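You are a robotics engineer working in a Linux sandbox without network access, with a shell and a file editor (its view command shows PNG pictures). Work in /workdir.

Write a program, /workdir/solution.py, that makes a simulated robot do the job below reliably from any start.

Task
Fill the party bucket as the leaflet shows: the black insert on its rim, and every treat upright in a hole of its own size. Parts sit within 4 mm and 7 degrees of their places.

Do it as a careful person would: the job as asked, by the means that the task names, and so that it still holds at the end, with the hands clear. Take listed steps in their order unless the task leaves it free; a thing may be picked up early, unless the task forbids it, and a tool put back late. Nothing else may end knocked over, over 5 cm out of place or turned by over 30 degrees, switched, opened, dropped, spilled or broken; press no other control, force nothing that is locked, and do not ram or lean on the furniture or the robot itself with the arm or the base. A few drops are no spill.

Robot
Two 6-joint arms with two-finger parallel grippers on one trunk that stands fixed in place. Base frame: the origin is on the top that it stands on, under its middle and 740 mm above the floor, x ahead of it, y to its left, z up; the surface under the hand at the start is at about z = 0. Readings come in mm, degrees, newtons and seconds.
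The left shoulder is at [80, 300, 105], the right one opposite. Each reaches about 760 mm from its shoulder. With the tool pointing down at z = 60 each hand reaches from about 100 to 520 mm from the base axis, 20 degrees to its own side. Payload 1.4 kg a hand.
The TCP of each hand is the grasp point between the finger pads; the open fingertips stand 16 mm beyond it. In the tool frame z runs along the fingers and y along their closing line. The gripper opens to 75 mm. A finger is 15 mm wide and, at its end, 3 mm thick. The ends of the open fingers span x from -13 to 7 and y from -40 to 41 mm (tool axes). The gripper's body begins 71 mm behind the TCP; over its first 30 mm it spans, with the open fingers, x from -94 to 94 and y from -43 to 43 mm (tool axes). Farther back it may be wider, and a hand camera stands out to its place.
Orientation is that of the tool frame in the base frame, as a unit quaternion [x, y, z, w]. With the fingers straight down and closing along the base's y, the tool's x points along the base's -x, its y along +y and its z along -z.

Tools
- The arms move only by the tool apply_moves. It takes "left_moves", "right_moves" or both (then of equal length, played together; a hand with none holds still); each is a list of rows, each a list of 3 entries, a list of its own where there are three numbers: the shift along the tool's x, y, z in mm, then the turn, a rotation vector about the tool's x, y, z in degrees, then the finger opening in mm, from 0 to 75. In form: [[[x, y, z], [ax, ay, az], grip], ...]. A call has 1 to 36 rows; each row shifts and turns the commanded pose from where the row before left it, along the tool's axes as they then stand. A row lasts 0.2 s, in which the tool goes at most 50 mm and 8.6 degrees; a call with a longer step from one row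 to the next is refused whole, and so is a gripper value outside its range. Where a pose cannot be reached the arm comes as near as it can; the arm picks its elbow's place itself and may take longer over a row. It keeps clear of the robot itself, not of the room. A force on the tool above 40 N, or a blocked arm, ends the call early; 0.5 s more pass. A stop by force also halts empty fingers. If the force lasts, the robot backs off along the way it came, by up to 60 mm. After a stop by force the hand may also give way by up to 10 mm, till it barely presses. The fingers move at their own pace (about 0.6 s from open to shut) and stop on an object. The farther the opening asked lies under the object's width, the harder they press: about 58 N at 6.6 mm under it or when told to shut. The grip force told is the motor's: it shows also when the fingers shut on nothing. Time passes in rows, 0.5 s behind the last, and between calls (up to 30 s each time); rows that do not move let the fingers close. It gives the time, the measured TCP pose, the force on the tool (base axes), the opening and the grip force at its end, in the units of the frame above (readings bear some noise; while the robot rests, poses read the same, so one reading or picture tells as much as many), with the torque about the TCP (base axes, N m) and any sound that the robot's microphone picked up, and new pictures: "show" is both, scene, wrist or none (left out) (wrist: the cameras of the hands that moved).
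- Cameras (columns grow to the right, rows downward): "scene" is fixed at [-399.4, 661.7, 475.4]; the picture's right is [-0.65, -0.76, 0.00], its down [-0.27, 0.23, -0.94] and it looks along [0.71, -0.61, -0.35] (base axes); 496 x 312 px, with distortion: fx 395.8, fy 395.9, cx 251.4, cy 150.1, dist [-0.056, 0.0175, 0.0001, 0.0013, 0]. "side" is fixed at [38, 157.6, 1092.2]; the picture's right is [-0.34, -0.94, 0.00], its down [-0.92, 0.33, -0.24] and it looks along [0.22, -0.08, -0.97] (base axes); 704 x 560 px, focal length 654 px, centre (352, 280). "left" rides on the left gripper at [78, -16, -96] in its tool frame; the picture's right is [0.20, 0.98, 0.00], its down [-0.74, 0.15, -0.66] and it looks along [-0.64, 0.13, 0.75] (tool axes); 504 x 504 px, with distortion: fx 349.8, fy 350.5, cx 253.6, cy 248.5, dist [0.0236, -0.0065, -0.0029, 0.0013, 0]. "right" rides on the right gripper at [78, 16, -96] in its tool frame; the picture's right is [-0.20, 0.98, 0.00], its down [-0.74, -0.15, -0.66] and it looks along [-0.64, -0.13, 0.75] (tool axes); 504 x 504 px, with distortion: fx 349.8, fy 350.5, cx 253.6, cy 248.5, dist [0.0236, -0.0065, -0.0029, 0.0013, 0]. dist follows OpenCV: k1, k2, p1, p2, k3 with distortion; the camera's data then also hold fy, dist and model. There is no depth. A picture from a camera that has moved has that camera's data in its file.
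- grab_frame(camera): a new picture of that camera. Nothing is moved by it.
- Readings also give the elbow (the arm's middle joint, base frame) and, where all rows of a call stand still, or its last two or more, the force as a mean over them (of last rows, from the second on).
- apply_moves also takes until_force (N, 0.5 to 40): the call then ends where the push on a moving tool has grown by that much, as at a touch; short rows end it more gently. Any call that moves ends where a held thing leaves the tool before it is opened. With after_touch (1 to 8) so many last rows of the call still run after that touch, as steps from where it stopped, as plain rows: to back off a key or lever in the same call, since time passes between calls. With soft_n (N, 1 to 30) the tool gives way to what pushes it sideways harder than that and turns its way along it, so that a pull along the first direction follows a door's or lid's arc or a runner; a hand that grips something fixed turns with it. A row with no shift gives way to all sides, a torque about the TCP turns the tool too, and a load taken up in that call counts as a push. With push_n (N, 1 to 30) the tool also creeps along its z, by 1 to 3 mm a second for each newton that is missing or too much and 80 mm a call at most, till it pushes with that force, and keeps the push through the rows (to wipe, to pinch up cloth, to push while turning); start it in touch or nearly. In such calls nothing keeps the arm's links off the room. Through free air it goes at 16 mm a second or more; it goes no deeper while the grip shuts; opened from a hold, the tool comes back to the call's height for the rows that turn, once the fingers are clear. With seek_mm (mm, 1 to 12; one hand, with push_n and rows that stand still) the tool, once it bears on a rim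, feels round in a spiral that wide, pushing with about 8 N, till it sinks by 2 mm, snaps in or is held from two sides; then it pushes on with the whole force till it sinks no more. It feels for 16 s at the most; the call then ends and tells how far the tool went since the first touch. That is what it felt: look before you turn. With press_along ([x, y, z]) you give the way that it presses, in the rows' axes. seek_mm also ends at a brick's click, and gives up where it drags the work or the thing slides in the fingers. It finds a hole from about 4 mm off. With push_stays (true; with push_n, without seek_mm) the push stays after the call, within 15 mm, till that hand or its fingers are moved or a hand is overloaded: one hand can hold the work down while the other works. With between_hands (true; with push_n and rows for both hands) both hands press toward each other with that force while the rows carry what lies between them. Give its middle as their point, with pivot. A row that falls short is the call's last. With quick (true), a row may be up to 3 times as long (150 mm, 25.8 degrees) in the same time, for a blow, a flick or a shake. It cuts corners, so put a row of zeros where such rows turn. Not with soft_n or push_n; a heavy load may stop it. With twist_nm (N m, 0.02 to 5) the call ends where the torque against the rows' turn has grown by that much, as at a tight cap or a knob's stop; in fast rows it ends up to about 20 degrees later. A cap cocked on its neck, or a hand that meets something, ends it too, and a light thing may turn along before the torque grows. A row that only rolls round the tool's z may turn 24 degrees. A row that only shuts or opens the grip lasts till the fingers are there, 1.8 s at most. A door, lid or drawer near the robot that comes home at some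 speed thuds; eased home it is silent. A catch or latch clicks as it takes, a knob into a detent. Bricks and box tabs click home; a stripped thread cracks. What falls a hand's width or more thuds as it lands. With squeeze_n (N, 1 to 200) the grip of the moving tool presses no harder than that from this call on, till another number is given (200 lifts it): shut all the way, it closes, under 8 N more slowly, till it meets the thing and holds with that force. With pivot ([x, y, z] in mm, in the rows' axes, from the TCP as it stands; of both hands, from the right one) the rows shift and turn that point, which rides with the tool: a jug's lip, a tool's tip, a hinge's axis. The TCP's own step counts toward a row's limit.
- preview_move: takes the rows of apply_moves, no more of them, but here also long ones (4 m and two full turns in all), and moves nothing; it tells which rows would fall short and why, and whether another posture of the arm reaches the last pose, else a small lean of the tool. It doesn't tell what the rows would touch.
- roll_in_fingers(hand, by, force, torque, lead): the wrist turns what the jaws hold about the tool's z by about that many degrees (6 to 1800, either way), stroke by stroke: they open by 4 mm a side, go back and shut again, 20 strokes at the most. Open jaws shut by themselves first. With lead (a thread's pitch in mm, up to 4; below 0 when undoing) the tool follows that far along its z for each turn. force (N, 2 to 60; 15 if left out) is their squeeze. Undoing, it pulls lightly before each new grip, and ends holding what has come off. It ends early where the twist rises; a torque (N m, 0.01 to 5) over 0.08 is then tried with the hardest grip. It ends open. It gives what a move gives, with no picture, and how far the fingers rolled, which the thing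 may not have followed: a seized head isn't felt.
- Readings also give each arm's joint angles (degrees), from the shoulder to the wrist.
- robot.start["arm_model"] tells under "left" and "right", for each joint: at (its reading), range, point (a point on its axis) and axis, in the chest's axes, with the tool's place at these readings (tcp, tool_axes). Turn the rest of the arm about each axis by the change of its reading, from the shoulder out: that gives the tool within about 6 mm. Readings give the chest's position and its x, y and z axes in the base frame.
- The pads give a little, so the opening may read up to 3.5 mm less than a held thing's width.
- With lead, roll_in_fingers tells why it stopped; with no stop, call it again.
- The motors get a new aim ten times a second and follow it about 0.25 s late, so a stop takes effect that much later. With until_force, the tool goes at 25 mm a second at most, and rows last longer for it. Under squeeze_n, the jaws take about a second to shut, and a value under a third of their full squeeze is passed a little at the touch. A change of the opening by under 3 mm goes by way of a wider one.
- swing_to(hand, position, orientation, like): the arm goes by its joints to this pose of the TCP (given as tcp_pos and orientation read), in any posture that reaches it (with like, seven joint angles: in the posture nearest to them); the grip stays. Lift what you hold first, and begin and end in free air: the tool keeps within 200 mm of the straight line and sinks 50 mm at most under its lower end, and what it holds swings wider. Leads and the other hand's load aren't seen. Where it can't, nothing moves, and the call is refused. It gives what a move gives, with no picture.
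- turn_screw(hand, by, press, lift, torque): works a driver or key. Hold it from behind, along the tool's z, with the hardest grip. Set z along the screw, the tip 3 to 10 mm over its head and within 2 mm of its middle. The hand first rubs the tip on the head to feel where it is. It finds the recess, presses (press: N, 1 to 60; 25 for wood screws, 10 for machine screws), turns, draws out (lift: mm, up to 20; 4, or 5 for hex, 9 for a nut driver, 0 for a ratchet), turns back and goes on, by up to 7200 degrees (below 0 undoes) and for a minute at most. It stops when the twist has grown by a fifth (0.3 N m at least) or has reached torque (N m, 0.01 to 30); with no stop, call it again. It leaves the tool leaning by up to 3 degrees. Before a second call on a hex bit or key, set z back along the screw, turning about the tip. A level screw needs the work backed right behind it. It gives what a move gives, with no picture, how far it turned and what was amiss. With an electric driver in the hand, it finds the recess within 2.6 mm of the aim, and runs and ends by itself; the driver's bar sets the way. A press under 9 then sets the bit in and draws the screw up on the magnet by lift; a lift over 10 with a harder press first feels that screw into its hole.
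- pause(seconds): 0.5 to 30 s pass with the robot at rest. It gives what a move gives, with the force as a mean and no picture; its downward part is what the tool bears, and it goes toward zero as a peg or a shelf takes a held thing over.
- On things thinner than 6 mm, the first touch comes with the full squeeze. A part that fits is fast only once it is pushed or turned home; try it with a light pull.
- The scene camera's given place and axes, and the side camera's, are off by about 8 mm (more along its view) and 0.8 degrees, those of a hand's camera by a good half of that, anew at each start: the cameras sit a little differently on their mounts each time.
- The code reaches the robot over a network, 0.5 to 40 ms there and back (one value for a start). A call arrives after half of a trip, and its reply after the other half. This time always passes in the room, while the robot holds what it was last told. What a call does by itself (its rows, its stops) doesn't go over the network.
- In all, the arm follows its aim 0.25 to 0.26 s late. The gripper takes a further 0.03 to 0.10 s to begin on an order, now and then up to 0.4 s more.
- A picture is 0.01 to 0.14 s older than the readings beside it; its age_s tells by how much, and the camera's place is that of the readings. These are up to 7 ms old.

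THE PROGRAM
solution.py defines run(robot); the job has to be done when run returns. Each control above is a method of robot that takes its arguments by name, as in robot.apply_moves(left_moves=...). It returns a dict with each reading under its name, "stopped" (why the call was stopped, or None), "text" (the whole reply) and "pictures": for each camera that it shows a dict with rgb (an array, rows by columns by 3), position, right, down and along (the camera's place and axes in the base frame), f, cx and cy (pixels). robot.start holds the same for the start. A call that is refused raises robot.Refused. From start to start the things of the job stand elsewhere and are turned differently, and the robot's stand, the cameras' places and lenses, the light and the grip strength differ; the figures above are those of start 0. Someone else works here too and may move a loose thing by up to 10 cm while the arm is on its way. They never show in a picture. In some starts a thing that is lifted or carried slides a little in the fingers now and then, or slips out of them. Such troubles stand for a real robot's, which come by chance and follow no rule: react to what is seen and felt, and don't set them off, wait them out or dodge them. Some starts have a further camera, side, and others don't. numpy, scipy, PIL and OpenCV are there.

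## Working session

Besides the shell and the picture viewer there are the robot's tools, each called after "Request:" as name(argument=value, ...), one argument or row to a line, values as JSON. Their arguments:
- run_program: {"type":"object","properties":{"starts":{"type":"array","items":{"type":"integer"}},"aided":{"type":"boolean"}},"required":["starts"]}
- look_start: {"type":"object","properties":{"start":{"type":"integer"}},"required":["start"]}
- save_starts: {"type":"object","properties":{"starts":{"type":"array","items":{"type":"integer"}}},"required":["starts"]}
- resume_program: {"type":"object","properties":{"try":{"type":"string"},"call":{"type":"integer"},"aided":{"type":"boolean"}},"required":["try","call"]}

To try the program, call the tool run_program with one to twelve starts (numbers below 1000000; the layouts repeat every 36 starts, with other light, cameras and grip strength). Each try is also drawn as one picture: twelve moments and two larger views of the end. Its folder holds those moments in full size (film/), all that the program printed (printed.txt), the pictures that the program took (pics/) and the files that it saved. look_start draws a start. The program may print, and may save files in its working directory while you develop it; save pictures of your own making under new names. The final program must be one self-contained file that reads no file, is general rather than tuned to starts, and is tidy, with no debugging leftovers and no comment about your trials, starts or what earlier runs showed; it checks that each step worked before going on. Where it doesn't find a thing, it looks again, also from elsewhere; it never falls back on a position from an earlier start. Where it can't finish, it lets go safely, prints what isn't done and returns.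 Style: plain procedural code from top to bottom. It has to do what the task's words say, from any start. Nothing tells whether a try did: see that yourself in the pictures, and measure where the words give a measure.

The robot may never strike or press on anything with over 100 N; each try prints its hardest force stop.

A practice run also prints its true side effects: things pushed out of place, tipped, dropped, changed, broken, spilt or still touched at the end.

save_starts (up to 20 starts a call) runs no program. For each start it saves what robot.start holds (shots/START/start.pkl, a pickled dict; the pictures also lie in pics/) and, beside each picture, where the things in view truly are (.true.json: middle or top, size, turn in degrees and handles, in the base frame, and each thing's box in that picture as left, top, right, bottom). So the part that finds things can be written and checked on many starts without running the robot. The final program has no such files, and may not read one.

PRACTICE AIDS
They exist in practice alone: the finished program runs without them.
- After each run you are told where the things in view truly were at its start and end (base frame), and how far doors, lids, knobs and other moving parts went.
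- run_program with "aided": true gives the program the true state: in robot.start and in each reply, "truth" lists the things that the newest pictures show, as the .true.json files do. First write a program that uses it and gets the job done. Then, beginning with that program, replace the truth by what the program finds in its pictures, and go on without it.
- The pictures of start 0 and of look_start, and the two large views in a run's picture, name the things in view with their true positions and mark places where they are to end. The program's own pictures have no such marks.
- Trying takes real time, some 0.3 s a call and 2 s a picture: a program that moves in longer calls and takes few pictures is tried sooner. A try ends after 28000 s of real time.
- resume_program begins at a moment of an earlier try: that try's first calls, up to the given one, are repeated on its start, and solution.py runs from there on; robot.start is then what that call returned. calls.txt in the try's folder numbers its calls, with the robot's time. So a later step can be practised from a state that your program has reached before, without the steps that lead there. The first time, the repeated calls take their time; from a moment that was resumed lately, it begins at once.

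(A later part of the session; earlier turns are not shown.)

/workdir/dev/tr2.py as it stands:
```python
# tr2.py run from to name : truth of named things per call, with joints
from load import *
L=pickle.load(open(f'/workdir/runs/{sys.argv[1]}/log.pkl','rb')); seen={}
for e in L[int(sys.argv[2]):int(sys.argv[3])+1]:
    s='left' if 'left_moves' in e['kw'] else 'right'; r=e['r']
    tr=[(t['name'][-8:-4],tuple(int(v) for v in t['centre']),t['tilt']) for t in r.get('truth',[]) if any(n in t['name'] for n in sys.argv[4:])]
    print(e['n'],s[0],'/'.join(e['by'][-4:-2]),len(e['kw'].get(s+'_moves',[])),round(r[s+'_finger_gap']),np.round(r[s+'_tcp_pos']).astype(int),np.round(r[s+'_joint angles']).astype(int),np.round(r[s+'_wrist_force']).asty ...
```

```bash
cd /workdir/dev; python3 tr2.py 025_start156 0 75 bucket insert | cut -c1-200; head -70 ../runs/025_start156/dbg.txt | cut -c1-200
```

```text
0 r _run_module_as_main/_run_code 0 75 [ 398 -297  120] [ 0 26  0 73 82 90  0] [1 0 0] [('y bu', (288, -74, 72), 0), ('t in', (198, 139, 25), 0)]
1 l get_ready/go 4 76 [394 296 195] [ 0 11  0 76 78 90  0] [3 0 1] []
2 r get_ready/go 4 75 [ 399 -296  195] [ 0 12  0 75 77 90  0] [1 0 0] []
3 r travel/go 8 75 [ 287 -300  371] [  0 -31   0  84  67  90   0] [0 1 2] []
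4 l travel/go 13 76 [249 237 204] [ 10 -26   0 107  80  68 -61] [ 1 -1  1] []
5 l look_round/glance 1 76 [249 237 204] [ 10 -26   0 107  80  68 -61] [ 0 -1  1] []
6 l travel/go 14 76 [286 299 361] [  1 -31   0  84  69  91   0] [ 0 -1 -1] []
7 r travel/go 10 75 [ 197 -209  198] [ -1 -37   0 118  77  62  20] [1 0 3] []
8 r look_round/glance 1 75 [ 197 -209  198] [  0 -37   0 118  77  62  20] [1 0 0] []
9 r take/grip 3 27 [ 196 -208  197] [  0 -37   0 119  77  62  20] [1 0 0] []
10 r travel/go 14 27 [179  37 173] [69  7  0 87 62 89  6] [-2 -2  0] [('y bu', (220, -39, 72), 0)]
11 r travel/go 2 27 [173  84 140] [74 13  0 88 52 91  4] [-1 -1  0] [('y bu', (227, -11, 91), 20)]
12 r look/glance 1 27 [173  84 140] [74 13  0 88 52 91  4] [ 0  0 -1] [('y bu', (228, -11, 91), 20)]
13 r rise/go 3 27 [173  82 176] [74 14  0 78 62 91  4] [-1 -2 -2] [('y bu', (221, -18, 72), 0), ('t in', (197, 142, 25), 0)]
14 r travel/go 20 27 [ 292 -297  376] [  1 -31   0  83  66  90   1] [0 1 0] []
15 l travel/go 11 76 [190 121 177] [ 68  -7   0 100  82 115  30] [ 0 -2  1] []
16 l travel/go 2 76 [145 126 149] [ 75  -8   0 107  82 110  32] [ 0  0 -2] []
17 l look_round/glance 1 76 [145 126 149] [ 75  -8   0 107  82 110  32] [0 0 0] []
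18 l travel/go 11 76 [292 262 303] [ 11 -24   0  87  75  94   5] [ 0 -1  0] []
19 l travel/go 3 76 [288 301 362] [  0 -29   0  83  70  90  -2] [ 0 -1 -1] []
20 r travel/go 20 27 [177  76 137] [73 12  0 89 52 91  2] [0 0 1] [('y bu', (207, -1, 87), 15), ('t in', (196, 146, 25), 0)]
21 r look/glance 1 27 [177  76 138] [73 12  0 89 52 91  2] [0 0 0] []
22 r rise/go 3 27 [177  75 175] [73 13  0 80 61 91  2] [ 0 -3 -2] [('y bu', (185, -11, 72), 0), ('t in', (195, 149, 25), 0)]
23 r travel/go 19 27 [ 290 -295  376] [  2 -30   0  82  68  92   0] [ 0 -1  3] []
24 l travel/go 10 76 [186 207 135] [  6 -30   0 128  72  64   8] [-1 -2 -1] []
25 l look_round/glance 1 76 [185 207 135] [  6 -30   0 128  72  64   8] [0 1 0] []
26 l travel/go 10 76 [287 300 357] [  0 -30   0  84  69  89  -2] [ 1 -2  2] []
27 r travel/go 19 27 [208  80 138] [ 66  17   0  83  58  77 -31] [ 0 -1  1] [('y bu', (155, 5, 81), 9), ('t in', (194, 153, 25), 0)]
28 r look/glance 1 27 [208  80 138] [ 66  17   0  83  58  77 -31] [ 0 -1  1] []
29 r rise/go 3 27 [207  79 177] [ 66  18   0  72  67  77 -31] [-2 -4 -4] [('y bu', (169, 3, 72), 0), ('t in', (197, 161, 25), 0)]
30 r travel/go 19 27 [ 289 -298  373] [  0 -31   0  83  67  89  -1] [-1  1 -1] []
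31 l travel/go 10 76 [203 193 160] [ 23 -22   0 115  76  77   9] [2 0 2] []
32 l look_round/glance 1 76 [203 193 160] [ 23 -22   0 115  76  77   9] [0 1 0] []
33 l travel/go 10 76 [287 300 359] [  0 -30   0  83  70  90  -2] [1 1 1] []
34 r travel/go 22 27 [180 123 137] [76 19  0 82 49 97 13] [-1 -4 -1] []
35 r look/glance 1 27 [178 124 137] [76 19  0 82 49 97 13] [ 0 -1 -1] []
36 r rise/go 3 27 [178 123 176] [76 20  0 72 58 97 12] [-1 -2 -2] []
37 r travel/go 22 27 [ 289 -299  377] [  0 -30   0  82  68  90   0] [0 1 0] []
38 l travel/go 11 76 [204 196 154] [ 33 -18   0 112  78  85  -7] [1 0 1] []
39 l look_round/glance 1 76 [204 196 154] [ 33 -18   0 112  78  85  -7] [0 0 1] []
40 l travel/go 11 76 [288 301 354] [  0 -30   0  85  69  90  -2] [0 1 1] []
41 r travel/go 23 27 [178 123 133] [75 24  0 75 56 95 12] [-1 -4 -2] []
42 r look/glance 1 27 [178 123 134] [75 24  0 75 56 95 12] [ 1 -2  0] []
43 r rise/go 3 27 [177 123 173] [75 25  0 64 66 95 12] [ 0 -2 -2] []
44 r travel/go 22 27 [ 286 -300  378] [  0 -31   0  82  68  90   0] [0 0 1] []
45 l travel/go 12 76 [188 209 155] [  4 -19   0 119  82  64  12] [-1  1 -1] []
46 l look_round/glance 1 76 [189 210 154] [  4 -19   0 119  82  64  12] [0 0 0] []
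47 l travel/go 12 76 [285 300 360] [  0 -30   0  84  70  89  -2] [ 0  2 -3] []
48 r travel/go 21 27 [186 101 146] [73 16  0 84 52 89 -4] [ 2 -2  6] [('y bu', (130, 14, 93), 24), ('t in', (197, 162, 25), 0)]
49 r travel/go 3 27 [188 102 147] [72 16  0 83 52 89 -4] [ 0 -1  1] [('y bu', (130, 14, 94), 24)]
50 r rise/go 3 27 [187 101 187] [72 18  0 72 62 89 -4] [ 0 -1 -2] [('y bu', (129, -28, 72), 0)]
51 r travel/go 7 27 [177 137 121] [ 78  22   0  82  48 106  34] [1 4 2] []
52 r travel/go 2 27 [161 143 133] [ 83  24   0  76  55 116  46] [ 0 -1 -1] []
53 r look/glance 1 27 [162 142 133] [ 83  24   0  76  55 116  46] [ 0 -1  0] []
54 r rise/go 3 27 [162 141 172] [ 83  26   0  65  65 116  46] [ 0 -6 -2] []
55 r travel/go 3 27 [188 137 124] [ 77  24   0  78  51 104  26] [1 2 0] []
56 r travel/go 3 27 [165 135 141] [78 19  0 82 47 98 15] [1 5 1] []
57 r look/glance 1 27 [165 135 140] [78 19  0 82 47 98 15] [0 0 1] []
58 r travel/go 3 27 [183 169 104] [76 26  0 80 40 96 14] [-1 -1  1] [('y bu', (127, -19, 78), 6)]
59 r look/glance 1 27 [183 169 104] [76 26  0 80 40 96 14] [-1  0  0] []
60 r settle/go 4 27 [193 166  76] [75 28  0 83 37 96 12] [0 0 1] [('y bu', (127, -14, 81), 9)]
61 r settle/go 1 27 [191 168  75] [75 28  0 84 36 96 12] [0 2 0] [('y bu', (127, -12, 82), 10)]
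62 r settle/go 1 27 [190 169  78] [75 28  0 83 37 96 12] [ 0 -1  0] [('y bu', (126, -14, 81), 9)]
63 r grip/go 2 27 [190 171  72] [76 28  0 84 35 96 12] [ 0 -1  2] [('y bu', (127, -10, 84), 12)]
64 r settle/go 2 27 [190 169  56] [75 29  0 87 32 96 12] [0 2 2] [('y bu', (131, -2, 89), 17)]
65 r take/grip 3 19 [190 169  56] [75 29  0 87 32 96 12] [ 0 -1  1] [('t in', (198, 161, 25), 0)]
66 r rise/go 5 19 [189 166  71] [75 29  0 83 37 96 12] [ 0 -1 -1] [('y bu', (128, -12, 83), 10), ('t in', (197, 158, 40), 1)]
67 r rise/go 6 19 [189 165 149] [75 29  0 66 54 96 12] [-1 -3 -3] [('y bu', (125, -13, 72), 0), ('t in', (197, 158, 118), 1)]
68 r look/glance 1 19 [189 165 150] [75 29  0 66 54 96 12] [ 1  0 -2] []
69 r travel/go 5 19 [220  78 238] [69 10  0 72 61 98 10] [ 0  0 -1] [('y bu', (123, -22, 72), 0), ('t in', (226, 75, 208), 5)]
70 r travel/go 6 19 [292 -69 217] [ 48  -4   0  90  64 102  22] [1 1 2] [('t in', (295, -73, 191), 0)]
71 l travel/go 19 76 [280 111 209] [ 24 -10   0 100  71  48 -69] [3 1 3] []
72 l look/glance 1 76 [280 112 208] [ 24 -10   0 100  71  48 -69] [1 0 0] []
73 l rise/go 3 76 [281 112 246] [ 24  -7   0  88  80  48 -70] [-2  1 -3] []
74 r rise/go 3 19 [288 -72 257] [ 48  -2   0  78  74 102  23] [ 0 -2 -4] [('t in', (292, -76, 230), 0)]
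75 r look/glance 1 19 [288 -72 257] [ 48  -2   0  78  74 102  23] [ 0 -1 -2] []
  [0] l fit fin140:0.98 s=2.1
  [1] r fit fin140:0.99 s=1.3
[2] t=3 search
  [5] l fit buc92:0.93 s=0.6
  [5] l fit ins197:1.00/1.00 s=0.7
  [5] l fit ins196:1.00/1.00 s=0.7
  [5] l fit ins196:1.00/1.00 s=0.7
  [5] l fit ins197:1.00/1.00 s=0.7
  [8] r fit buc111:0.99 s=0.5
  [8] r fit blo98:0.99 s=2.3
[8] t=18 take right insert (array([202.56, 134.71,  46.78]), 'lean', 25, array([72., 29., 86., 39., -1., -3.]))
  [12] r fit ins403:0.04/0.04 s=0.7
  [12] r fit  s=0.0
  [12] r fit ins392:0.04/0.13 s=3.6
  [12] r fit ins401:0.03/0.03 s=0.1
Trouble: the insert isn't where it was.
[13] t=32 search
  [17] l fit buc45:0.33 s=1.0
  [17] l fit  s=0.0
  [17] l fit buc94:0.24 s=4.3
  [17] l fit buc45:0.18 s=0.2
  [17] l fit ins367:0.86/0.98 s=1.1
  [17] l fit ins368:0.86/0.97 s=1.1
  [17] l fit ins368:0.87/0.98 s=1.1
  [17] l fit ins368:0.86/0.98 s=1.1
[17] t=41 take right insert (array([206.39, 134.16,  46.79]), 'lean', 25, array([71., 29., 86., 39., -0., -1.]))
  [21] r fit ins401:0.01 s=0.0
  [21] r fit  s=0.0
  [21] r fit ins339:0.11/0.01 s=4.8
  [21] r fit ins401:0.01 s=0.1
Trouble: the insert isn't where it was.
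[22] t=56 search
  [25] l fit buc54:0.02 s=0.3
  [25] l fit  s=0.0
  [25] l fit buc46:0.70 s=4.7
  [25] l fit buc54:0.02 s=0.1
  [25] l fit ins337:0.84/0.98 s=0.6
  [25] l fit ins338:0.84/0.98 s=0.6
  [25] l fit ins338:0.84/0.98 s=0.6
  [25] l fit ins337:0.84/0.97 s=0.6
[25] t=64 take right insert (array([203.91, 142.44,  46.78]), 'lean', 25, array([70., 33., 81., 44., 12., 27.]))
  [28] r fit ins417:0.03 s=1.0
  [28] r fit  s=0.0
  [28] r fit ins419:0.08/0.03 s=2.8
  [28] r fit ins412:0.01 s=0.2
Trouble: the insert isn't where it was.
[29] t=78 search
  [32] l fit buc59:0.07 s=0.3
  [32] l fit  s=0.0
  [32] l fit buc52:0.37 s=3.5
  [32] l fit buc56:0.05 s=0.2
  [32] l fit ins286:0.89/0.99 s=0.2
  [32] l fit ins287:0.89/0.99 s=0.2
  [32] l fit ins286:0.89/0.99 s=0.2
  [32] l fit ins288:0.89/1.00 s=0.2
[32] t=86 take right insert (array([203.23, 153.72,  46.46]), 'lean', 30, array([ 74.,  29.,  88.,  34.,  -6., -11.]))
  [35] r fit ins377:0.00 s=0.0
  [35] r fit  s=0.0
  [35] r fit ins431:0.13 s=3.0
  [35] r fit ins377:0.00 s=0.0
Trouble: the insert isn't where it was.
[36] t=101 search
  [39] l fit buc19:0.32 s=0.6
  [39] l fit  s=0.0
  [39] l fit ins323:0.84/0.98 s=0.1
  [39] l fit ins322:0.83/0.99 s=0.1
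  [39] l fit ins322:0.83/0.99 s=0.1
  [39] l fit ins322:0.83/0.99 s=0.1
[39] t=110 take right insert (array([204.  , 154.06,  46.78]), 'lean', 25, array([ 73.,  34.,  79.,  42.,  -5., -11.]))
  [42] r fit ins394:0.00 s=0.0
```

```bash
cd /workdir/dev; cat see.py; cat ../src/c_filter.py
```

```text
# see.py run n1 n2 ... : overlays (after observe) of the pictures of these calls
from load import *
import os
L=readlog(sys.argv[1]); ims=[]; lab=[]; K=float(os.environ.get('K',1.5))
for n in sys.argv[2:]:
    raw=n.endswith('r'); pre=n.endswith('p'); n=int(n.rstrip('rp')); e=[e for e in L if e['n']==n and 'job' in e][0]; job,sh=jobat(L,e)
    T=[t for t in job.things if S.known(t)]
    if T and not raw and not pre: r=S.fit(job,sh,T); S.adopt(job,r); print(n,agree(r,T))
    ims.append(overlay(job,sh,[] if raw else T,K)); lab.append(n)
cv2.imwrite('/tmp/v.png',mont(ims,min(len(ims),int(2000/504/K+.1)),None,lab))
# ---------------------------------------------------------------- what is known

# The filter's state: for each arm its joint offsets (6), the shift of its base (3) and the shift and turn
# of its camera (6); for each thing a shift and a turn (6) from its nominal pose.
ARM_STATE = {"left": 0, "right": 15}
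ARM_SPREAD = np.array([1, 1, 1, 3, 3, 3, 10, 10, 10, 3.2, 3.2, 5.5, 0.4, 0.4, 0.4])
# Spreads of a thing's pose along and about its own axes.
ON_TABLE = (40, 40, 0.2, 0.1, 0.1, 10)
IN_HOLE = (0.6, 0.6, 0.4, 1.3, 1.3, 0)
ON_RIM = (1.5, 1.5, 2, 1, 1, 1)
LYING = (4, 8, 8, 10, 6, 0)
IN_FINGERS = (1.5, 0.4, 1.5, 1.5, 3, 1)
SLID = (3, 3, 6, 5, 5, 3)
LET_GO = (0.8, 0.8, 3, 2, 2, 0)
ROCKED = (0.5, 0.5, 0.5, 3, 3, 0)
DRIFT = (0.1, 0.1, 0.02, 0.02, 0.02, 0.05)
WOBBLE = (0.1, 0.1, 0.05, 0.3, 0.3, 0)
CREEP = (0.3, 0.1, 0.5, 0.3, 0.8, 0.3)
NUDGED = (1.5, 1.5, 0, 0, 0, 1)
ROUGHNESS = {"bucket": 7, "block": 2, "lollipop": 3, "sweet tube": 2, "bubble tube": 2}  # how loosely a shape follows its thing


UNSEEN = SimpleNamespace(count=0, share=0.0, hole_count=0, holes=0.0)


class Trouble(Exception):
    """A step cannot be done; the text says why."""


def new_job(robot):
    job = SimpleNamespace(robot=robot, tool={}, aim={}, gap={}, grip={}, mount={}, looked={}, width={}, things=[],
                          setbacks=0, put_back_at=None, cleared=None, inspected=False, tried=Counter(), random=np.random.default_rng(0))
    take_readings(job, robot.start)
    for side in BASES:
        job.mount[side] = inv(job.tool[side]) @ camera_reading(robot.start["pictures"][side])
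        job.looked[side] = arm_joints(side, job.tool[side])
        job.aim[side], job.grip[side] = job.tool[side], FULL_OPENING
        job.width[side] = max(400.0, abs(job.tool[side][1, 3]) + 70)
    for kind in ["bucket", "insert", "block"] + [kind for kind in TREATS for _ in range(4)]:
        at = 30 + 6 * len(job.things)
        job.things.append(SimpleNamespace(state=slice(at, at + 6), kind=kind, parent=None, nominal=None, hole=None, lost=True,
                                          seen=UNSEEN, failures=0))
    job.bucket, job.insert, job.block, *job.treats = job.things
    job.state = np.zeros(30 + 6 * len(job.things))
    job.covariance = np.diag(np.r_[ARM_SPREAD, ARM_SPREAD, np.zeros(6 * len(job.things))] ** 2)
    for k, treat in enumerate(job.treats):
        seat(job, treat, job.block, k % 4)
    return job


def take_readings(job, reply):
    for side in BASES:
        turn = np.degrees(Rotation.from_quat(reply[side + "_orientation"]).as_rotvec())
        job.tool[side] = frame(reply[side + "_tcp_pos"], turn)
        job.gap[side] = reply[side + "_finger_gap"]
    return reply


def camera_reading(picture):
    axes = np.column_stack([picture["right"], picture["down"], picture["along"]])
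    return frame(picture["position"], np.degrees(Rotation.from_matrix(axes).as_rotvec()))


def loosen(job, thing, spread, pivot=0.0):
    """Allow for a thing having moved by about the spread. It tilts about the pivot's height."""
    lever = np.diag(np.array(spread, float))
    lever[0, 4], lever[1, 3] = -pivot * np.radians(spread[4]), pivot * np.radians(spread[3])
    job.covariance[thing.state, thing.state] += lever @ lever.T


def doubt_hands(job):
    """Allow for the errors of the arms, and the place of a thing in the fingers, having been misjudged."""
    for first in ARM_STATE.values():
        errors = first + np.arange(9)
        job.covariance[errors, errors] += (0.3 * ARM_SPREAD[:9]) ** 2
    for thing in job.things:
        if thing.parent in ("left", "right"):
            loosen(job, thing, IN_FINGERS, GRIP_HEIGHT[thing.kind])


def assume(job, thing, parent, nominal, spread, pivot=0.0):
    """Start a thing's estimate afresh, on a parent: a thing, a side, or None for the table."""
    thing.parent, thing.nominal, thing.hole, thing.lost = parent, nominal, None, False
    job.state[thing.state] = job.covariance[thing.state] = job.covariance[:, thing.state] = 0
    loosen(job, thing, spread, pivot)


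def holes_of(holder, kind):
    return (INSERT_HOLES if holder.kind == "insert" else BLOCK_HOLES)[kind]


def seat(job, treat, holder, number, spread=IN_HOLE):
    assume(job, treat, holder, holes_of(holder, treat.kind)[number], spread)
    treat.hole = number


def filled_holes(job, holder):
    return [(treat.kind, treat.hole) for treat in job.treats if treat.parent is holder]


def root_of(thing):
    """The thing on the table or in a hand that carries this one."""
    return root_of(thing.parent) if isinstance(thing.parent, SimpleNamespace) else thing


def riders(job, thing):
    """A thing and all that rests on it."""
    return [thing] + [rider for other in job.things if other.parent is thing for rider in riders(job, other)]


def level_at(job, place):
    """The height of the surface at a place: the top of the insert, of the block, or the table."""
    on_insert, on_block = (inv(pose_of(job, holder))[:2] @ (*place[:2], 0, 1) for holder in (job.insert, job.block))
    if norm(on_insert) < INSERT_RADIUS:
        return INSERT_SEAT + PLATE_TOP
    return BLOCK_SIZE[2] * (np.abs(on_block) < BLOCK_SIZE[:2] / 2).all()


def known(thing):
    return not root_of(thing).lost


def was_seen(thing):
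    return root_of(thing).nominal is not None


def tool_pose(job, side, state=None):
    """Where the tool truly is."""
    errors = (job.state if state is None else state)[..., ARM_STATE[side]:]
    return frame(errors[..., 6:9]) @ arm_frames(side, arm_joints(side, job.tool[side]) + errors[..., :6])[-1]


def joints_for(job, side, tool):
    """The joint readings at which the tool truly has this pose."""
    errors = job.state[ARM_STATE[side]:]
    return arm_joints(side, frame(-errors[6:9]) @ tool) - errors[:6]


def mount_pose(job, side, state=None):
    errors = (job.state if state is None else state)[..., ARM_STATE[side]:]
    return job.mount[side] @ frame(errors[..., 9:12], errors[..., 12:15])


def camera_pose(job, side, state=None):
    return tool_pose(job, side, state) @ mount_pose(job, side, state)


def poses(job, state=None):
    """The pose of both tools, under their sides, and the latest known pose of each thing, under its id."""
    state = job.state if state is None else state
    found = {side: tool_pose(job, side, state) for side in BASES}
    for thing in filter(was_seen, job.things):
        errors = state[..., thing.state]
        parent = thing.parent if isinstance(thing.parent, str) else id(thing.parent)
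        found[id(thing)] = found.get(parent, np.eye(4)) @ thing.nominal @ frame(errors[..., :3], errors[..., 3:])
    return found


def pose_of(job, thing):
    return poses(job)[id(thing)]


def forget(job, thing):
    """Count a thing as lost. Its last pose is kept only to begin the search there and to keep clear of it."""
    pose = pose_of(job, thing)
    assume(job, thing, None, raised(pose, -pose[2, 3]), np.zeros(6))
    thing.lost = True


# ---------------------------------------------------------------- seeing

def develop(job, side, picture):
    """A hand camera's picture, ready for measuring."""
    job.tool[side] = camera_reading(picture) @ inv(job.mount[side])
    joints = arm_joints(side, job.tool[side])
    errors, turned = ARM_STATE[side] + np.arange(9), np.abs(joints - job.looked[side])
    play_and_sag = np.minimum(0.01 + turned, 0.1) + np.minimum(0.006 * turned, 0.25)
    job.covariance[errors, errors] += np.r_[play_and_sag, np.full(3, 4 * play_and_sag.mean())] ** 2
    job.looked[side] = joints
    rgb = cv2.GaussianBlur(picture["rgb"].astype(np.float32), (0, 0), 0.6)
    shot = SimpleNamespace(side=side, lens=picture, rgb=rgb, logs=np.log(rgb + 12), hidden=np.zeros(rgb.shape[:2], np.uint8))
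    for hand in BASES:
        for piece in gripper_pieces(hand, job.gap[hand])[:3 if hand == side else 4]:
            points = moved(inv(camera_pose(job, side)) @ tool_pose(job, hand), piece)
            if hand == side or points[:, 2].min() > 5:
                hide(shot, points)
    shot.soft = cv2.GaussianBlur(shot.logs, (0, 0), 2)
    return shot


def hide(shot, points):
    """Leave a convex piece, given in the camera's frame, out of all measuring."""
    flat = points[:, :2] / np.maximum(points[:, 2:], 5) * shot.lens["f"] + (shot.lens["cx"], shot.lens["cy"])
    hull = cv2.convexHull(np.rint(flat).astype(np.int32))
    cv2.fillConvexPoly(shot.hidden, hull, 1)
    cv2.polylines(shot.hidden, [hull], True, 1, 7)


def project(shot, points):
    """Pixels of points in the camera's frame; those far out of view land far outside the picture."""
    lens = shot.lens
    k1, k2, p1, p2, k3 = lens.get("dist", np.zeros(5))
    x, y = (np.clip(points[..., k] / np.maximum(points[..., 2], 1e-3), -1.2, 1.2) for k in range(2))
    square = x * x + y * y
    gain = 1 + square * (k1 + square * (k2 + square * k3))
    return np.stack([lens["cx"] + lens["f"] * (x * gain + 2 * p1 * x * y + p2 * (square + 2 * x * x)),
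                     lens["cy"] + lens.get("fy", lens["f"]) * (y * gain + 2 * p2 * x * y + p1 * (square + 2 * y * y))], -1)


def sample(image, pixels):
    """The image at a two-dimensional array of pixel positions."""
    if not pixels.size:
        return np.zeros(pixels.shape[:2] + image.shape[2:])
    return cv2.remap(image, pixels.astype(np.float32), None, cv2.INTER_LINEAR, borderMode=cv2.BORDER_REPLICATE)


def in_picture(shot, pixels):
    return ((pixels > 3) & (pixels < np.array(shot.hidden.shape[::-1]) - 4)).all(-1)


def rim_of(part, eye):
    """The closed line of a part's points that makes its outline for this eye, clockwise in the picture."""
    points = part.points
    if part.colour == "stick":
        return points[[0, -1]] * (0, 0, 1)
    if part.hole is not None:
        sight = eye - points
        behind_lip = (sight[:, :2] * (part.mouth - points)[:, :2]).sum(1) > sight[:, 2] * CHAMFER
        points = np.where(behind_lip[:, None], part.mouth, points)
    ahead = points.mean(0) - eye
    right = np.cross(ahead, (0.01, 0.02, 1))
    sight = (points - eye) @ np.column_stack([right, np.cross(ahead, right) / norm(ahead), ahead])
    corners = cv2.convexHull((sight[:, :2] / np.maximum(sight[:, 2:], 1)).astype(np.float32), returnPoints=False)[:, 0]
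    return points[np.r_[corners, corners[0]]]


def along(line, spacing):
    """Evenly spread points on a line, and its direction at them."""
    run = np.r_[0, np.cumsum(norm(np.diff(line, axis=0), axis=1))]
    count = max(int(run[-1] / spacing), 10)
    at = (np.arange(count)[:, None] + (0.3, 0.5, 0.7)) * run[-1] / count
    points = np.stack([np.interp(at, run, line[:, k]) for k in range(3)], -1)
    return points[:, 1], points[:, 2] - points[:, 0]


def behind_cones(points, eye, cones):
    """For each point and cone, whether the cone lies between the point and the eye."""
    x, y, low_radius, low, high_radius, high = np.array(cones, float).T
    start, sight = points[:, None], (eye - points)[:, None] + 1e-6
    ends = np.sort([(low + 0.2 - start[..., 2]) / sight[..., 2], (high - 0.2 - start[..., 2]) / sight[..., 2]], axis=0)
    first, last = np.maximum(ends[0], 0), np.minimum(ends[1], 1)
    slope = (high_radius - low_radius) / (high - low)
    dx, dy, radius = start[..., 0] - x, start[..., 1] - y, low_radius - 0.1 + slope * (start[..., 2] - low)
    a = sight[..., 0] ** 2 + sight[..., 1] ** 2 - (slope * sight[..., 2]) ** 2
    b = dx * sight[..., 0] + dy * sight[..., 1] - radius * slope * sight[..., 2]
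    tries = np.array([first, last, np.clip(-b / a, first, last)])
    return (first < last) & ((a * tries + 2 * b) * tries + dx * dx + dy * dy < radius * radius).any(0)


def edges_of(shot, parts, pose, spacing):
    """Points on the outlines of parts, so many pixels apart, for a pose in the camera's frame."""
    eye = inv(pose)[:3, 3]
    spacing *= norm(eye - parts[0].points.mean(0)) / shot.lens["f"]
    if eye[2] - PLATE_TOP < 0.3 * norm(eye[:2]):  # holes don't show at a grazing angle
        parts = [part for part in parts if part.hole is None]
    lines = [(k, *along(rim_of(part, eye), spacing)) for k, part in enumerate(parts) if part.colour]
    owner = np.concatenate([np.full(len(points), k) for k, points, _ in lines])
    points, ways = (np.vstack([line[k] for line in lines]) for k in (1, 2))
    is_hole = np.array([part.hole is not None for part in parts])[owner]
    lifted = np.where(is_hole[:, None], points * (1, 1, 0) + (0, 0, PLATE_TOP), points)
    solids = [k for k, part in enumerate(parts) if part.cone]
    cones = [parts[k].cone for k in solids]
    keys = np.array([COLOURS.get(part.colour, (0, 0, 0)) for part in parts], np.float32)
    colours = keys[owner]
    others = owner[:, None] != solids
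    backed = behind_cones(3 * points - 2 * eye, eye, cones) & others & ~is_hole[:, None]
    alike = (colours[:, None] == keys[solids]).all(-1)
    shown = ~(behind_cones(lifted, eye, cones) & others | backed & alike).any(1)
    shown &= backed.any(1) | (colours != COLOURS["trim"]).any(1)
    is_stick = np.array([part.colour == "stick" for part in parts])[owner]
    return only(SimpleNamespace(points=points, lifted=lifted, ways=ways, colours=colours, is_hole=is_hole, is_stick=is_stick), shown)


def only(edges, keep):
    return SimpleNamespace(**{name: values[keep] for name, values in vars(edges).items()})


def pixels_and_normals(shot, edges, pose):
    pixels = project(shot, moved(pose, edges.points))
    way = project(shot, moved(pose, edges.points + 0.1 * edges.ways)) - pixels
    return pixels, way[:, ::-1] * (1, -1) / (norm(way, axis=1, keepdims=True) + 1e-9)


def visible_edges(job, shot, thing, seen_as):
    """The outline of a thing, less what the hand and the other things hide. seen_as: poses in the camera's frame."""
    pose, filled = seen_as[id(thing)], filled_holes(job, thing)
    edges = edges_of(shot, [part for part in SHAPES[thing.kind] if part.hole not in filled], pose, 4)
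    pixels = project(shot, moved(pose, edges.points))
    edges = only(edges, in_picture(shot, pixels) & (sample(shot.hidden, pixels[None])[0] == 0))
    for other in filter(known, job.things):
        if other is not thing and len(edges.points):
            back = inv(seen_as[id(other)])
            cones = [part.cone for part in SHAPES[other.kind] if part.cone]
            edges = only(edges, ~behind_cones(moved(back @ pose, edges.lifted), back[:3, 3], cones).any(1))
    return edges


def finger_edges(job, shot):
    line = FINGER_EDGE + (0, job.gap[shot.side] / 2, 0)
    points, ways = (np.vstack(pair) for pair in zip(along(line, 2), along(line[::-1] * (1, -1, 1), 2)))
    edges = SimpleNamespace(points=points, ways=ways, colours=np.tile(np.float32(COLOURS["dark"]), (len(points), 1)),
                            is_hole=np.zeros(len(points), bool), is_stick=np.zeros(len(points), bool))
    return only(edges, in_picture(shot, project(shot, moved(inv(mount_pose(job, shot.side)), points))))


def measure_stick(shot, pixels, normals, reach, radius):
    """Like measure, for points on the axis of a stick with this radius in pixels."""
    steps = np.arange(-2 * reach, 2 * reach + 1) / 2

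    def strip(shifts):
        lines = [pixels[:, None] + (steps + shift)[:, None] * normals[:, None] + k * normals[:, None, ::-1] * (1, -1)
                 for shift in shifts for k in (-1.5, 0, 1.5)]
        return sum(sample(shot.logs, line) for line in lines) / len(lines)

    middle, flank = strip(radius * np.array([-0.6, 0, 0.6])), radius + np.array([0.8, 1.8])
    ridge = np.sqrt(np.maximum(((middle - strip(flank)) * (middle - strip(-flank))).sum(-1), 0))
    peak = (np.sqrt(ridge) / (1 + 0.5 * (steps / reach) ** 2)).argmax(1)
    weights = ridge ** 4 * np.exp(-0.5 * ((steps - steps[peak, None]) / 1.5) ** 2) + 1e-12
    height = ridge[np.arange(len(peak)), peak]
    return (weights * steps).sum(1) / weights.sum(1), (height > 0.06) * np.minimum(height / (0.02 * reach), 1)


def measure(shot, edges, pose, reach):
    """How far outside each edge point, in pixels, the picture shows its edge, and how strongly, from 0 to 1."""
    pixels, normals = pixels_and_normals(shot, edges, pose)
    width = 2 + reach // 2
    steps = np.arange(-2 * reach - width - 4, 2 * reach + width + 5) / 2
    line = pixels[:, None] + steps[:, None] * normals[:, None]
    beside = [line + k * normals[:, None, ::-1] * (1, -1) for k in (-1, 0, 1)]
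    logs, rgb = (sum(sample(image, where) for where in beside) / 3 for image in (shot.logs, shot.rgb))
    means = sliding_window_view(logs, width, axis=1).mean(-1)
    change = means[:, :-width - 1] - means[:, width + 1:]
    fall = np.where(edges.colours.any(1)[:, None], (change * edges.colours[:, None]).sum(-1), 0.7 * norm(change, axis=-1))
    steps, slope = steps[width:-width], (rgb[:, :-2] - rgb[:, 2:])[:, width - 1:1 - width]
    peak = (np.sqrt(np.maximum(fall, 0)) * (np.abs(steps) <= reach) / (1 + 0.5 * (steps / reach) ** 2)).argmax(1)
    weights = (slope ** 2).sum(-1) ** 2 * np.exp(-0.5 * ((steps - steps[peak, None]) / 1.2) ** 2) + 1e-9
    fall = fall[np.arange(len(peak)), peak]
    strength = (fall > np.where(edges.is_hole, 0.04, 0.07)) * np.minimum(fall / (0.03 * reach), 1)
    offsets, stick = (weights * steps).sum(1) / weights.sum(1), edges.is_stick
    if stick.any():
        radius = STICK_RADIUS * shot.lens["f"] / norm(moved(pose, edges.points[stick]), axis=1).mean()
        offsets[stick], strength[stick] = measure_stick(shot, pixels[stick], normals[stick], reach + 1, radius)
    return offsets, strength


def fit(job, shot, things, reaches=(14, 9, 5, 3, 2, 2), start=None, holes=True):
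    """Fit things to a picture and note with each how well it was seen. Gives the new estimate without adopting it."""
    size = len(job.state)
    state, nudges = job.state if start is None else start, np.vstack([np.zeros(size), 0.01 * np.eye(size)])
    small = frame(0.01 * np.eye(6, 3), 0.01 * np.eye(6, 3, -3))
    floor = np.diag(np.array([0.1, 0.1, 0.1, 0.08, 0.08, 0.08, 0.25]) ** 2)
    outlines = {}
    for reach in reaches:
        found = poses(job, state + nudges)
        to_camera = inv(found[shot.side] @ mount_pose(job, shot.side, state + nudges))
        seen_as = {key: to_camera[0] @ pose[0] for key, pose in found.items()}
        information, pull = np.zeros((size, size)), np.zeros(size)
        for thing in things:
            fingers = thing.kind == "fingers"
            stack = to_camera @ found[shot.side if fingers else id(thing)]
            if reach > 5 or id(thing) not in outlines:
                outlines[id(thing)] = finger_edges(job, shot) if fingers else visible_edges(job, shot, thing, seen_as)
            edges = only(outlines[id(thing)], holes | ~outlines[id(thing)].is_hole)
            thing.seen = UNSEEN
            if len(edges.points) < 8:
                continue
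            blur = 2 if thing.kind == "bucket" else 0  # its gloss softens its outline
            offsets, strength = measure(shot, edges, stack[0], reach + blur)
            good = (strength > 0) & (np.abs(offsets) < 1.3 + blur)
            rim, holes_seen = good[~edges.is_hole], good[edges.is_hole]
            thing.seen = SimpleNamespace(count=len(good), share=rim.sum() / max(len(rim), 1),
                                         hole_count=len(holes_seen), holes=holes_seen.sum() / max(len(holes_seen), 1))
            # The thing's own pose in this picture, with the width of its edges as a seventh unknown ...
            pixels, normals = pixels_and_normals(shot, edges, stack[0])
            slopes = ((project(shot, moved(stack[0] @ small, edges.points)) - pixels) * normals).sum(-1) / 0.01
            slopes = np.vstack([slopes, ~edges.is_stick])
            weighted = slopes * strength / (1 + (2 * offsets / (reach + blur)) ** 2) ** 2 / (0.35 * (reach + blur)) ** 2
            soften = inv(np.eye(7) + weighted @ slopes.T @ floor * ROUGHNESS.get(thing.kind, 1) ** 2)
            # ... and how that pose depends on the state.
            change = inv(stack[0]) @ stack[1:]
            link = np.column_stack([change[:, :3, 3], turn_of(change), np.zeros(size)]) / 0.01
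            information += link @ soften @ weighted @ slopes.T @ link.T
            pull += link @ soften @ weighted @ offsets
        gain = inv(np.eye(size) + information @ job.covariance)
        force = gain @ (pull + information @ (state - job.state))
        state = job.state + job.covariance @ force
    covariance = job.covariance @ gain
    return SimpleNamespace(state=state, covariance=(covariance + covariance.T) / 2,
                           surprise=float(np.sqrt(abs(force @ job.covariance @ force))))


def adopt(job, result):
    job.state, job.covariance = result.state, result.covariance
```

```bash
cd /workdir/dev; cat ../src/a_head.py ../src/b_shapes.py
```

```text
"""Fill the party bucket: the insert on its rim, then lollipops, sweet tubes and bubble tubes.

Everything is found with the hand cameras. The outlines of simple shapes are fitted to the pictures,
and one Kalman filter keeps the poses of the things together with the errors of both arms.
Lengths are in mm, angles in degrees, poses are 4 x 4 matrices.
"""
import functools
import heapq
import itertools
from collections import Counter
from types import SimpleNamespace

import cv2
import numpy as np
from numpy.lib.stride_tricks import sliding_window_view
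from scipy.spatial.transform import Rotation

inv = np.linalg.inv
norm = np.linalg.norm


# ---------------------------------------------------------------- poses and arms

BASES = {"left": np.array([60.0, 300.0, 0.0]), "right": np.array([60.0, -300.0, 0.0])}
# Each joint: its offset from the joint before, its axis, and its angle at a reading of zero.
JOINTS = [((0, 0, 0), (0, 0, 1), 0), ((20, 0, 105), (0, 1, 0), 0), ((0, 0, 264), (0, 1, 0), -90),
          ((245, 0, 60), (0, 1, 0), -90), ((0, 0, -74), (1, 0, 0), 0), ((0, 0, 0), (0, 0, 1), 0)]
JOINT_RANGE = np.array([[-148, -44, 22, -88, -88, -118], [148, 118, 175, 88, 88, 118]])
WRIST = np.array([-44.0, 0.0, -166.3])  # the wrist's centre in the tool frame
FULL_OPENING = 75.0


def frame(position=(0, 0, 0), turn=(0, 0, 0)):
    """Poses from positions and rotation vectors; either may be a stack."""
    position, turn = np.broadcast_arrays(np.asarray(position, float), np.asarray(turn, float))
    pose = np.zeros(position.shape[:-1] + (4, 4))
    pose[..., :3, :3] = Rotation.from_rotvec(np.radians(turn).reshape(-1, 3)).as_matrix().reshape(turn.shape + (3,))
    pose[..., :3, 3] = position
    pose[..., 3, 3] = 1
    return pose


def turn_of(pose):
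    flat = Rotation.from_matrix(pose[..., :3, :3].reshape(-1, 3, 3)).as_rotvec()
    return np.degrees(flat).reshape(pose.shape[:-2] + (3,))


def spin(angle, axis=(0, 0, 1)):
    return frame(turn=np.multiply.outer(angle, axis))


def raised(pose, height):
    return frame(np.multiply.outer(height, (0, 0, 1))) @ pose


def moved(pose, points):
    return points @ pose[..., :3, :3].swapaxes(-1, -2) + pose[..., None, :3, 3]


def leaning(lean):
    """The tool pointing down and leaning towards +x, with its camera on the underside."""
    return spin(180 - np.asarray(lean, float), (0, 1, 0))


def arm_frames(side, joints):
    """The frames of the six joints and, last, of the tool."""
    frames = [frame(BASES[side])]
    for k, (offset, axis, zero) in enumerate(JOINTS):
        frames.append(frames[-1] @ frame(offset, np.multiply.outer(joints[..., k] + zero, axis)))
    return frames[1:] + [frames[-1] @ frame(WRIST, (0, 180, 0))]


def arm_joints(side, tool):
    """The joint angles for tool poses; beyond the arm's length the elbow leaves its range."""
    wrist = moved(tool, WRIST[None])[..., 0, :] - BASES[side]
    x, y, z = (tool[..., :3, k] for k in range(3))
    base = np.arctan2(wrist[..., 1], wrist[..., 0])
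    cos, sin = np.cos(base), np.sin(base)
    sway = np.arcsin(np.clip(z[..., 1] * cos - z[..., 0] * sin, -1, 1))
    pitch = np.arctan2(z[..., 0] * cos + z[..., 1] * sin, -z[..., 2])
    ahead = np.stack([np.cos(pitch) * cos, np.cos(pitch) * sin, np.sin(pitch)], -1)
    roll = np.arctan2(-(ahead * y).sum(-1), -(ahead * x).sum(-1))
    out = np.hypot(wrist[..., 0], wrist[..., 1]) - 20 - 74 * np.sin(pitch)
    up = wrist[..., 2] - 105 + 74 * np.cos(pitch)
    upper, fore = 264, np.hypot(245, 60)
    bend = np.arccos(np.clip((out**2 + up**2 - upper**2 - fore**2) / (2 * upper * fore), -1, 1))
    shoulder = np.arctan2(out, up) - np.arctan2(fore * np.sin(bend), upper + fore * np.cos(bend))
    elbow = bend + np.arctan2(60, 245)
    return np.degrees(np.stack([base, shoulder, elbow, np.pi - pitch - shoulder - elbow, sway, roll], -1))


def apart(one, other):
    """Distance and angle between poses."""
    step = inv(one) @ other
    return norm(step[..., :3, 3], axis=-1), norm(turn_of(step), axis=-1)


def sweep(side, start, end, shift, turn):
    """The tool poses while the joints turn evenly from start to end, at most this shift and turn apart."""
    tools = arm_frames(side, np.linspace(start, end, 9))[-1]
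    distances, angles = apart(tools[:-1], tools[1:])
    count = 2 + int(8 * max(distances.max() / shift, angles.max() / turn))
    return arm_frames(side, np.linspace(start, end, count))[-1]


# ---------------------------------------------------------------- shapes

# A colour is told by a mix of the logarithms of red, green and blue that is higher on it than around it.
# Pale parts are told by differing from what is beside them, a stick by differing from both its sides,
# and the bucket's white trim only where the bucket lies behind it.
COLOURS = {"dark": (-0.33, -0.33, -0.33), "red": (1.2, -1.2, 0), "orange": (0.8, -0.3, -0.5), "yellow": (0.4, 0.4, -0.8),
           "purple": (0.3, -1, 0.7), "green": (-0.6, 1.2, -0.6), "trim": (-0.5, 0.5, 0.5),
           "pale": (0, 0, 0), "stick": (0, 0, 0)}
BUCKET_RADIUS, BUCKET_HEIGHT = 87.0, 144.0
INSERT_RADIUS, INSERT_HEIGHT, KNOB_RADIUS = 89.0, 49.0, 10.0
PLATE_TOP, PLUG_HEIGHT, HOLE_FLOOR, CHAMFER = 27.5, 24.5, 5.0, 2.0
INSERT_SEAT = BUCKET_HEIGHT - PLUG_HEIGHT
STICK_RADIUS = 1.85
BLOCK_SIZE, BLOCK_FLOOR = np.array([220.0, 175.0, 26.0]), 5.0

# The treats in the leaflet's order. ring, angle, bore: their holes in the insert; row: their row in the block;
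# middle: the height of the middle of their coloured part; slope: how far they rise when lying.
TREATS = {
    "lollipop": SimpleNamespace(ring=29.0, angle=45, bore=2.5, row=64.0, middle=86.4, slope=7.5),
    "sweet tube": SimpleNamespace(ring=60.0, angle=0, bore=12.75, row=0.0, middle=39.5, slope=0),
    "bubble tube": SimpleNamespace(ring=62.0, angle=45, bore=8.75, row=-64.0, middle=31.4, slope=0),
}
# The height at which a thing is gripped, and its width there.
GRIP_HEIGHT = {"insert": 44.0, "lollipop": 86.4, "sweet tube": 73.0, "bubble tube": 69.0}
GRIP_WIDTH = {"insert": 20.0, "lollipop": 26.5, "sweet tube": 25.0, "bubble tube": 17.0}
GRIP_POINT = np.array([-2.0, 0.0, 4.0])  # where that lies in the tool frame
INSERT_HOLES = {kind: [spin(treat.angle + 90 * k) @ frame((treat.ring, 0, HOLE_FLOOR)) for k in range(4)]
                for kind, treat in TREATS.items()}
BLOCK_HOLES = {kind: [frame((58 * (k - 1.5), treat.row, BLOCK_FLOOR)) for k in range(4)]
               for kind, treat in TREATS.items()}


def circle(radius, height, centre=(0, 0), count=48):
    angle = np.linspace(0, 2 * np.pi, count, endpoint=False)
    return np.column_stack([centre[0] + radius * np.cos(angle), centre[1] + radius * np.sin(angle),
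                            np.full(count, height)])


def convex(colour, points, cone=None, mouth=None, hole=None):
    """A convex part. Its outline is looked for if it has a colour; its cone hides what lies behind it."""
    return SimpleNamespace(colour=colour, points=np.array(points, float), cone=cone, mouth=mouth, hole=hole)


def lathe(colour, profile, centre=(0, 0)):
    """A part turned about the z axis, from (radius, height) pairs going up."""
    count = 120 if profile[0][0] > 40 else 36
    points = np.vstack([circle(radius, height, centre, count) for radius, height in profile])
    wide = [(radius, height) for radius, height in profile if radius > 0.75 * max(profile)[0]]
    return convex(colour, points, (*centre, *wide[0], *wide[-1]))


def insert_hole(kind, number):
    bore, centre = TREATS[kind].bore, INSERT_HOLES[kind][number][:2, 3]
    mouth = circle(bore + CHAMFER, PLATE_TOP, centre)
    return convex("dark", circle(bore, PLATE_TOP - CHAMFER, centre), mouth=mouth, hole=(kind, number))


def box(low, high, counts=(2, 2, 2)):
    return np.stack(np.meshgrid(*map(np.linspace, low, high, counts)), -1).reshape(-1, 3)


SHAPES = {
    "bucket": [lathe("trim", [(86, 140.4), (BUCKET_RADIUS, 142), (86, BUCKET_HEIGHT)]), lathe("red", [(71.9, 29), (84, 141)]),
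               lathe(None, [(68.3, 0), (71.7, 28.5)])],
    "insert": [lathe("dark", [(78, 0), (81, PLUG_HEIGHT)]),
               lathe("dark", [(INSERT_RADIUS, PLUG_HEIGHT), (INSERT_RADIUS, PLATE_TOP)]),
               lathe(None, [(KNOB_RADIUS, PLATE_TOP), (KNOB_RADIUS, INSERT_HEIGHT)])]
              + [insert_hole(kind, number) for kind in TREATS for number in range(4)],
    "block": [convex("red", box(BLOCK_SIZE * (-0.5, -0.5, 0), BLOCK_SIZE * (0.5, 0.5, 1)))]
             + [lathe(None, [(20, 0), (20, BLOCK_SIZE[2])], place[:2, 3]) for kind in TREATS for place in BLOCK_HOLES[kind]],
    "lollipop": [lathe("stick", [(STICK_RADIUS, 0.5), (STICK_RADIUS, 76)]), lathe("pale", [(1.6, 0), (STICK_RADIUS, 0.5)]),
                 lathe("orange", [(13.1 * np.cos(a) ** 0.73, 86.4 + 11.5 * np.sign(a) * np.abs(np.sin(a)) ** 0.73)
                                  for a in np.radians(np.arange(-84, 85, 12))])],
    "sweet tube": [lathe("purple", [(12, 0), (12, 67.3)]), lathe("yellow", [(12.5, 67.3), (12.5, 78), (11.5, 79)])],
    "bubble tube": [lathe("green", [(8, 0), (8, 62.8)]), lathe("pale", [(8.5, 62.8), (8.5, 74), (7.5, 75)])],
}

# For keeping clear: half lengths in x and y, radius, bottom, top, and the rounding of the edges.
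SOLIDS = {
    "bucket": [(0, 0, BUCKET_RADIUS, 0, BUCKET_HEIGHT, 0)],
    "insert": [(0, 0, INSERT_RADIUS, 0, PLATE_TOP, 0), (0, 0, KNOB_RADIUS, 0, INSERT_HEIGHT, 0)],
    "block": [(*BLOCK_SIZE[:2] / 2, 0, 0, BLOCK_SIZE[2], 0)],
    "lollipop": [(0, 0, 13.5, 0, 99, 9)],
    "sweet tube": [(0, 0, 12.5, 0, 79, 1)],
    "bubble tube": [(0, 0, 8.5, 0, 75, 1)],
}

# The edge of the +y finger as its hand's camera sees it, with the gripper shut.
FINGER_EDGE = np.array([[-47.35, 2.07, -30.72], [-7.12, -0.18, 14.27], [5.88, 0.44, 16.45], [5.58, 2.89, 14.67],
                        [5.74, 7.55, -11.82], [5.64, 22.97, -48.51]])


def gripper_pieces(side, gap):
    """Points over the convex pieces of a hand, in its tool frame: two fingers, the body, the rest."""
    finger = []
    for z in (16, 11, 6, 1, -4, -9, -14, -20, -27, -35, -45, -56):
        back, thick = -7 - 0.89 * (16 - z), np.interp(z, [-56, -12, 16], [27, 7.6, 3])
        finger.append(box((back, gap / 2, z), (6, gap / 2 + thick, z), (2 + int((6 - back) / 16), 2, 1)))
    finger, half = np.vstack(finger), max(43, gap / 2 + 28)
    camera = np.array([86, -17 if side == "left" else 17, -105])
    rest = [box(camera - 15, camera + 15, (3, 3, 3)), box((10, 0, -112), (50, 0, -112), (3, 1, 1)),
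            circle(40, -150, WRIST, 8), circle(40, -200, WRIST, 8)]
    return [finger, finger * (1, -1, 1), box((-94, -half, -85), (6, half, -54), (5, 5, 2)), np.vstack(rest)]
```

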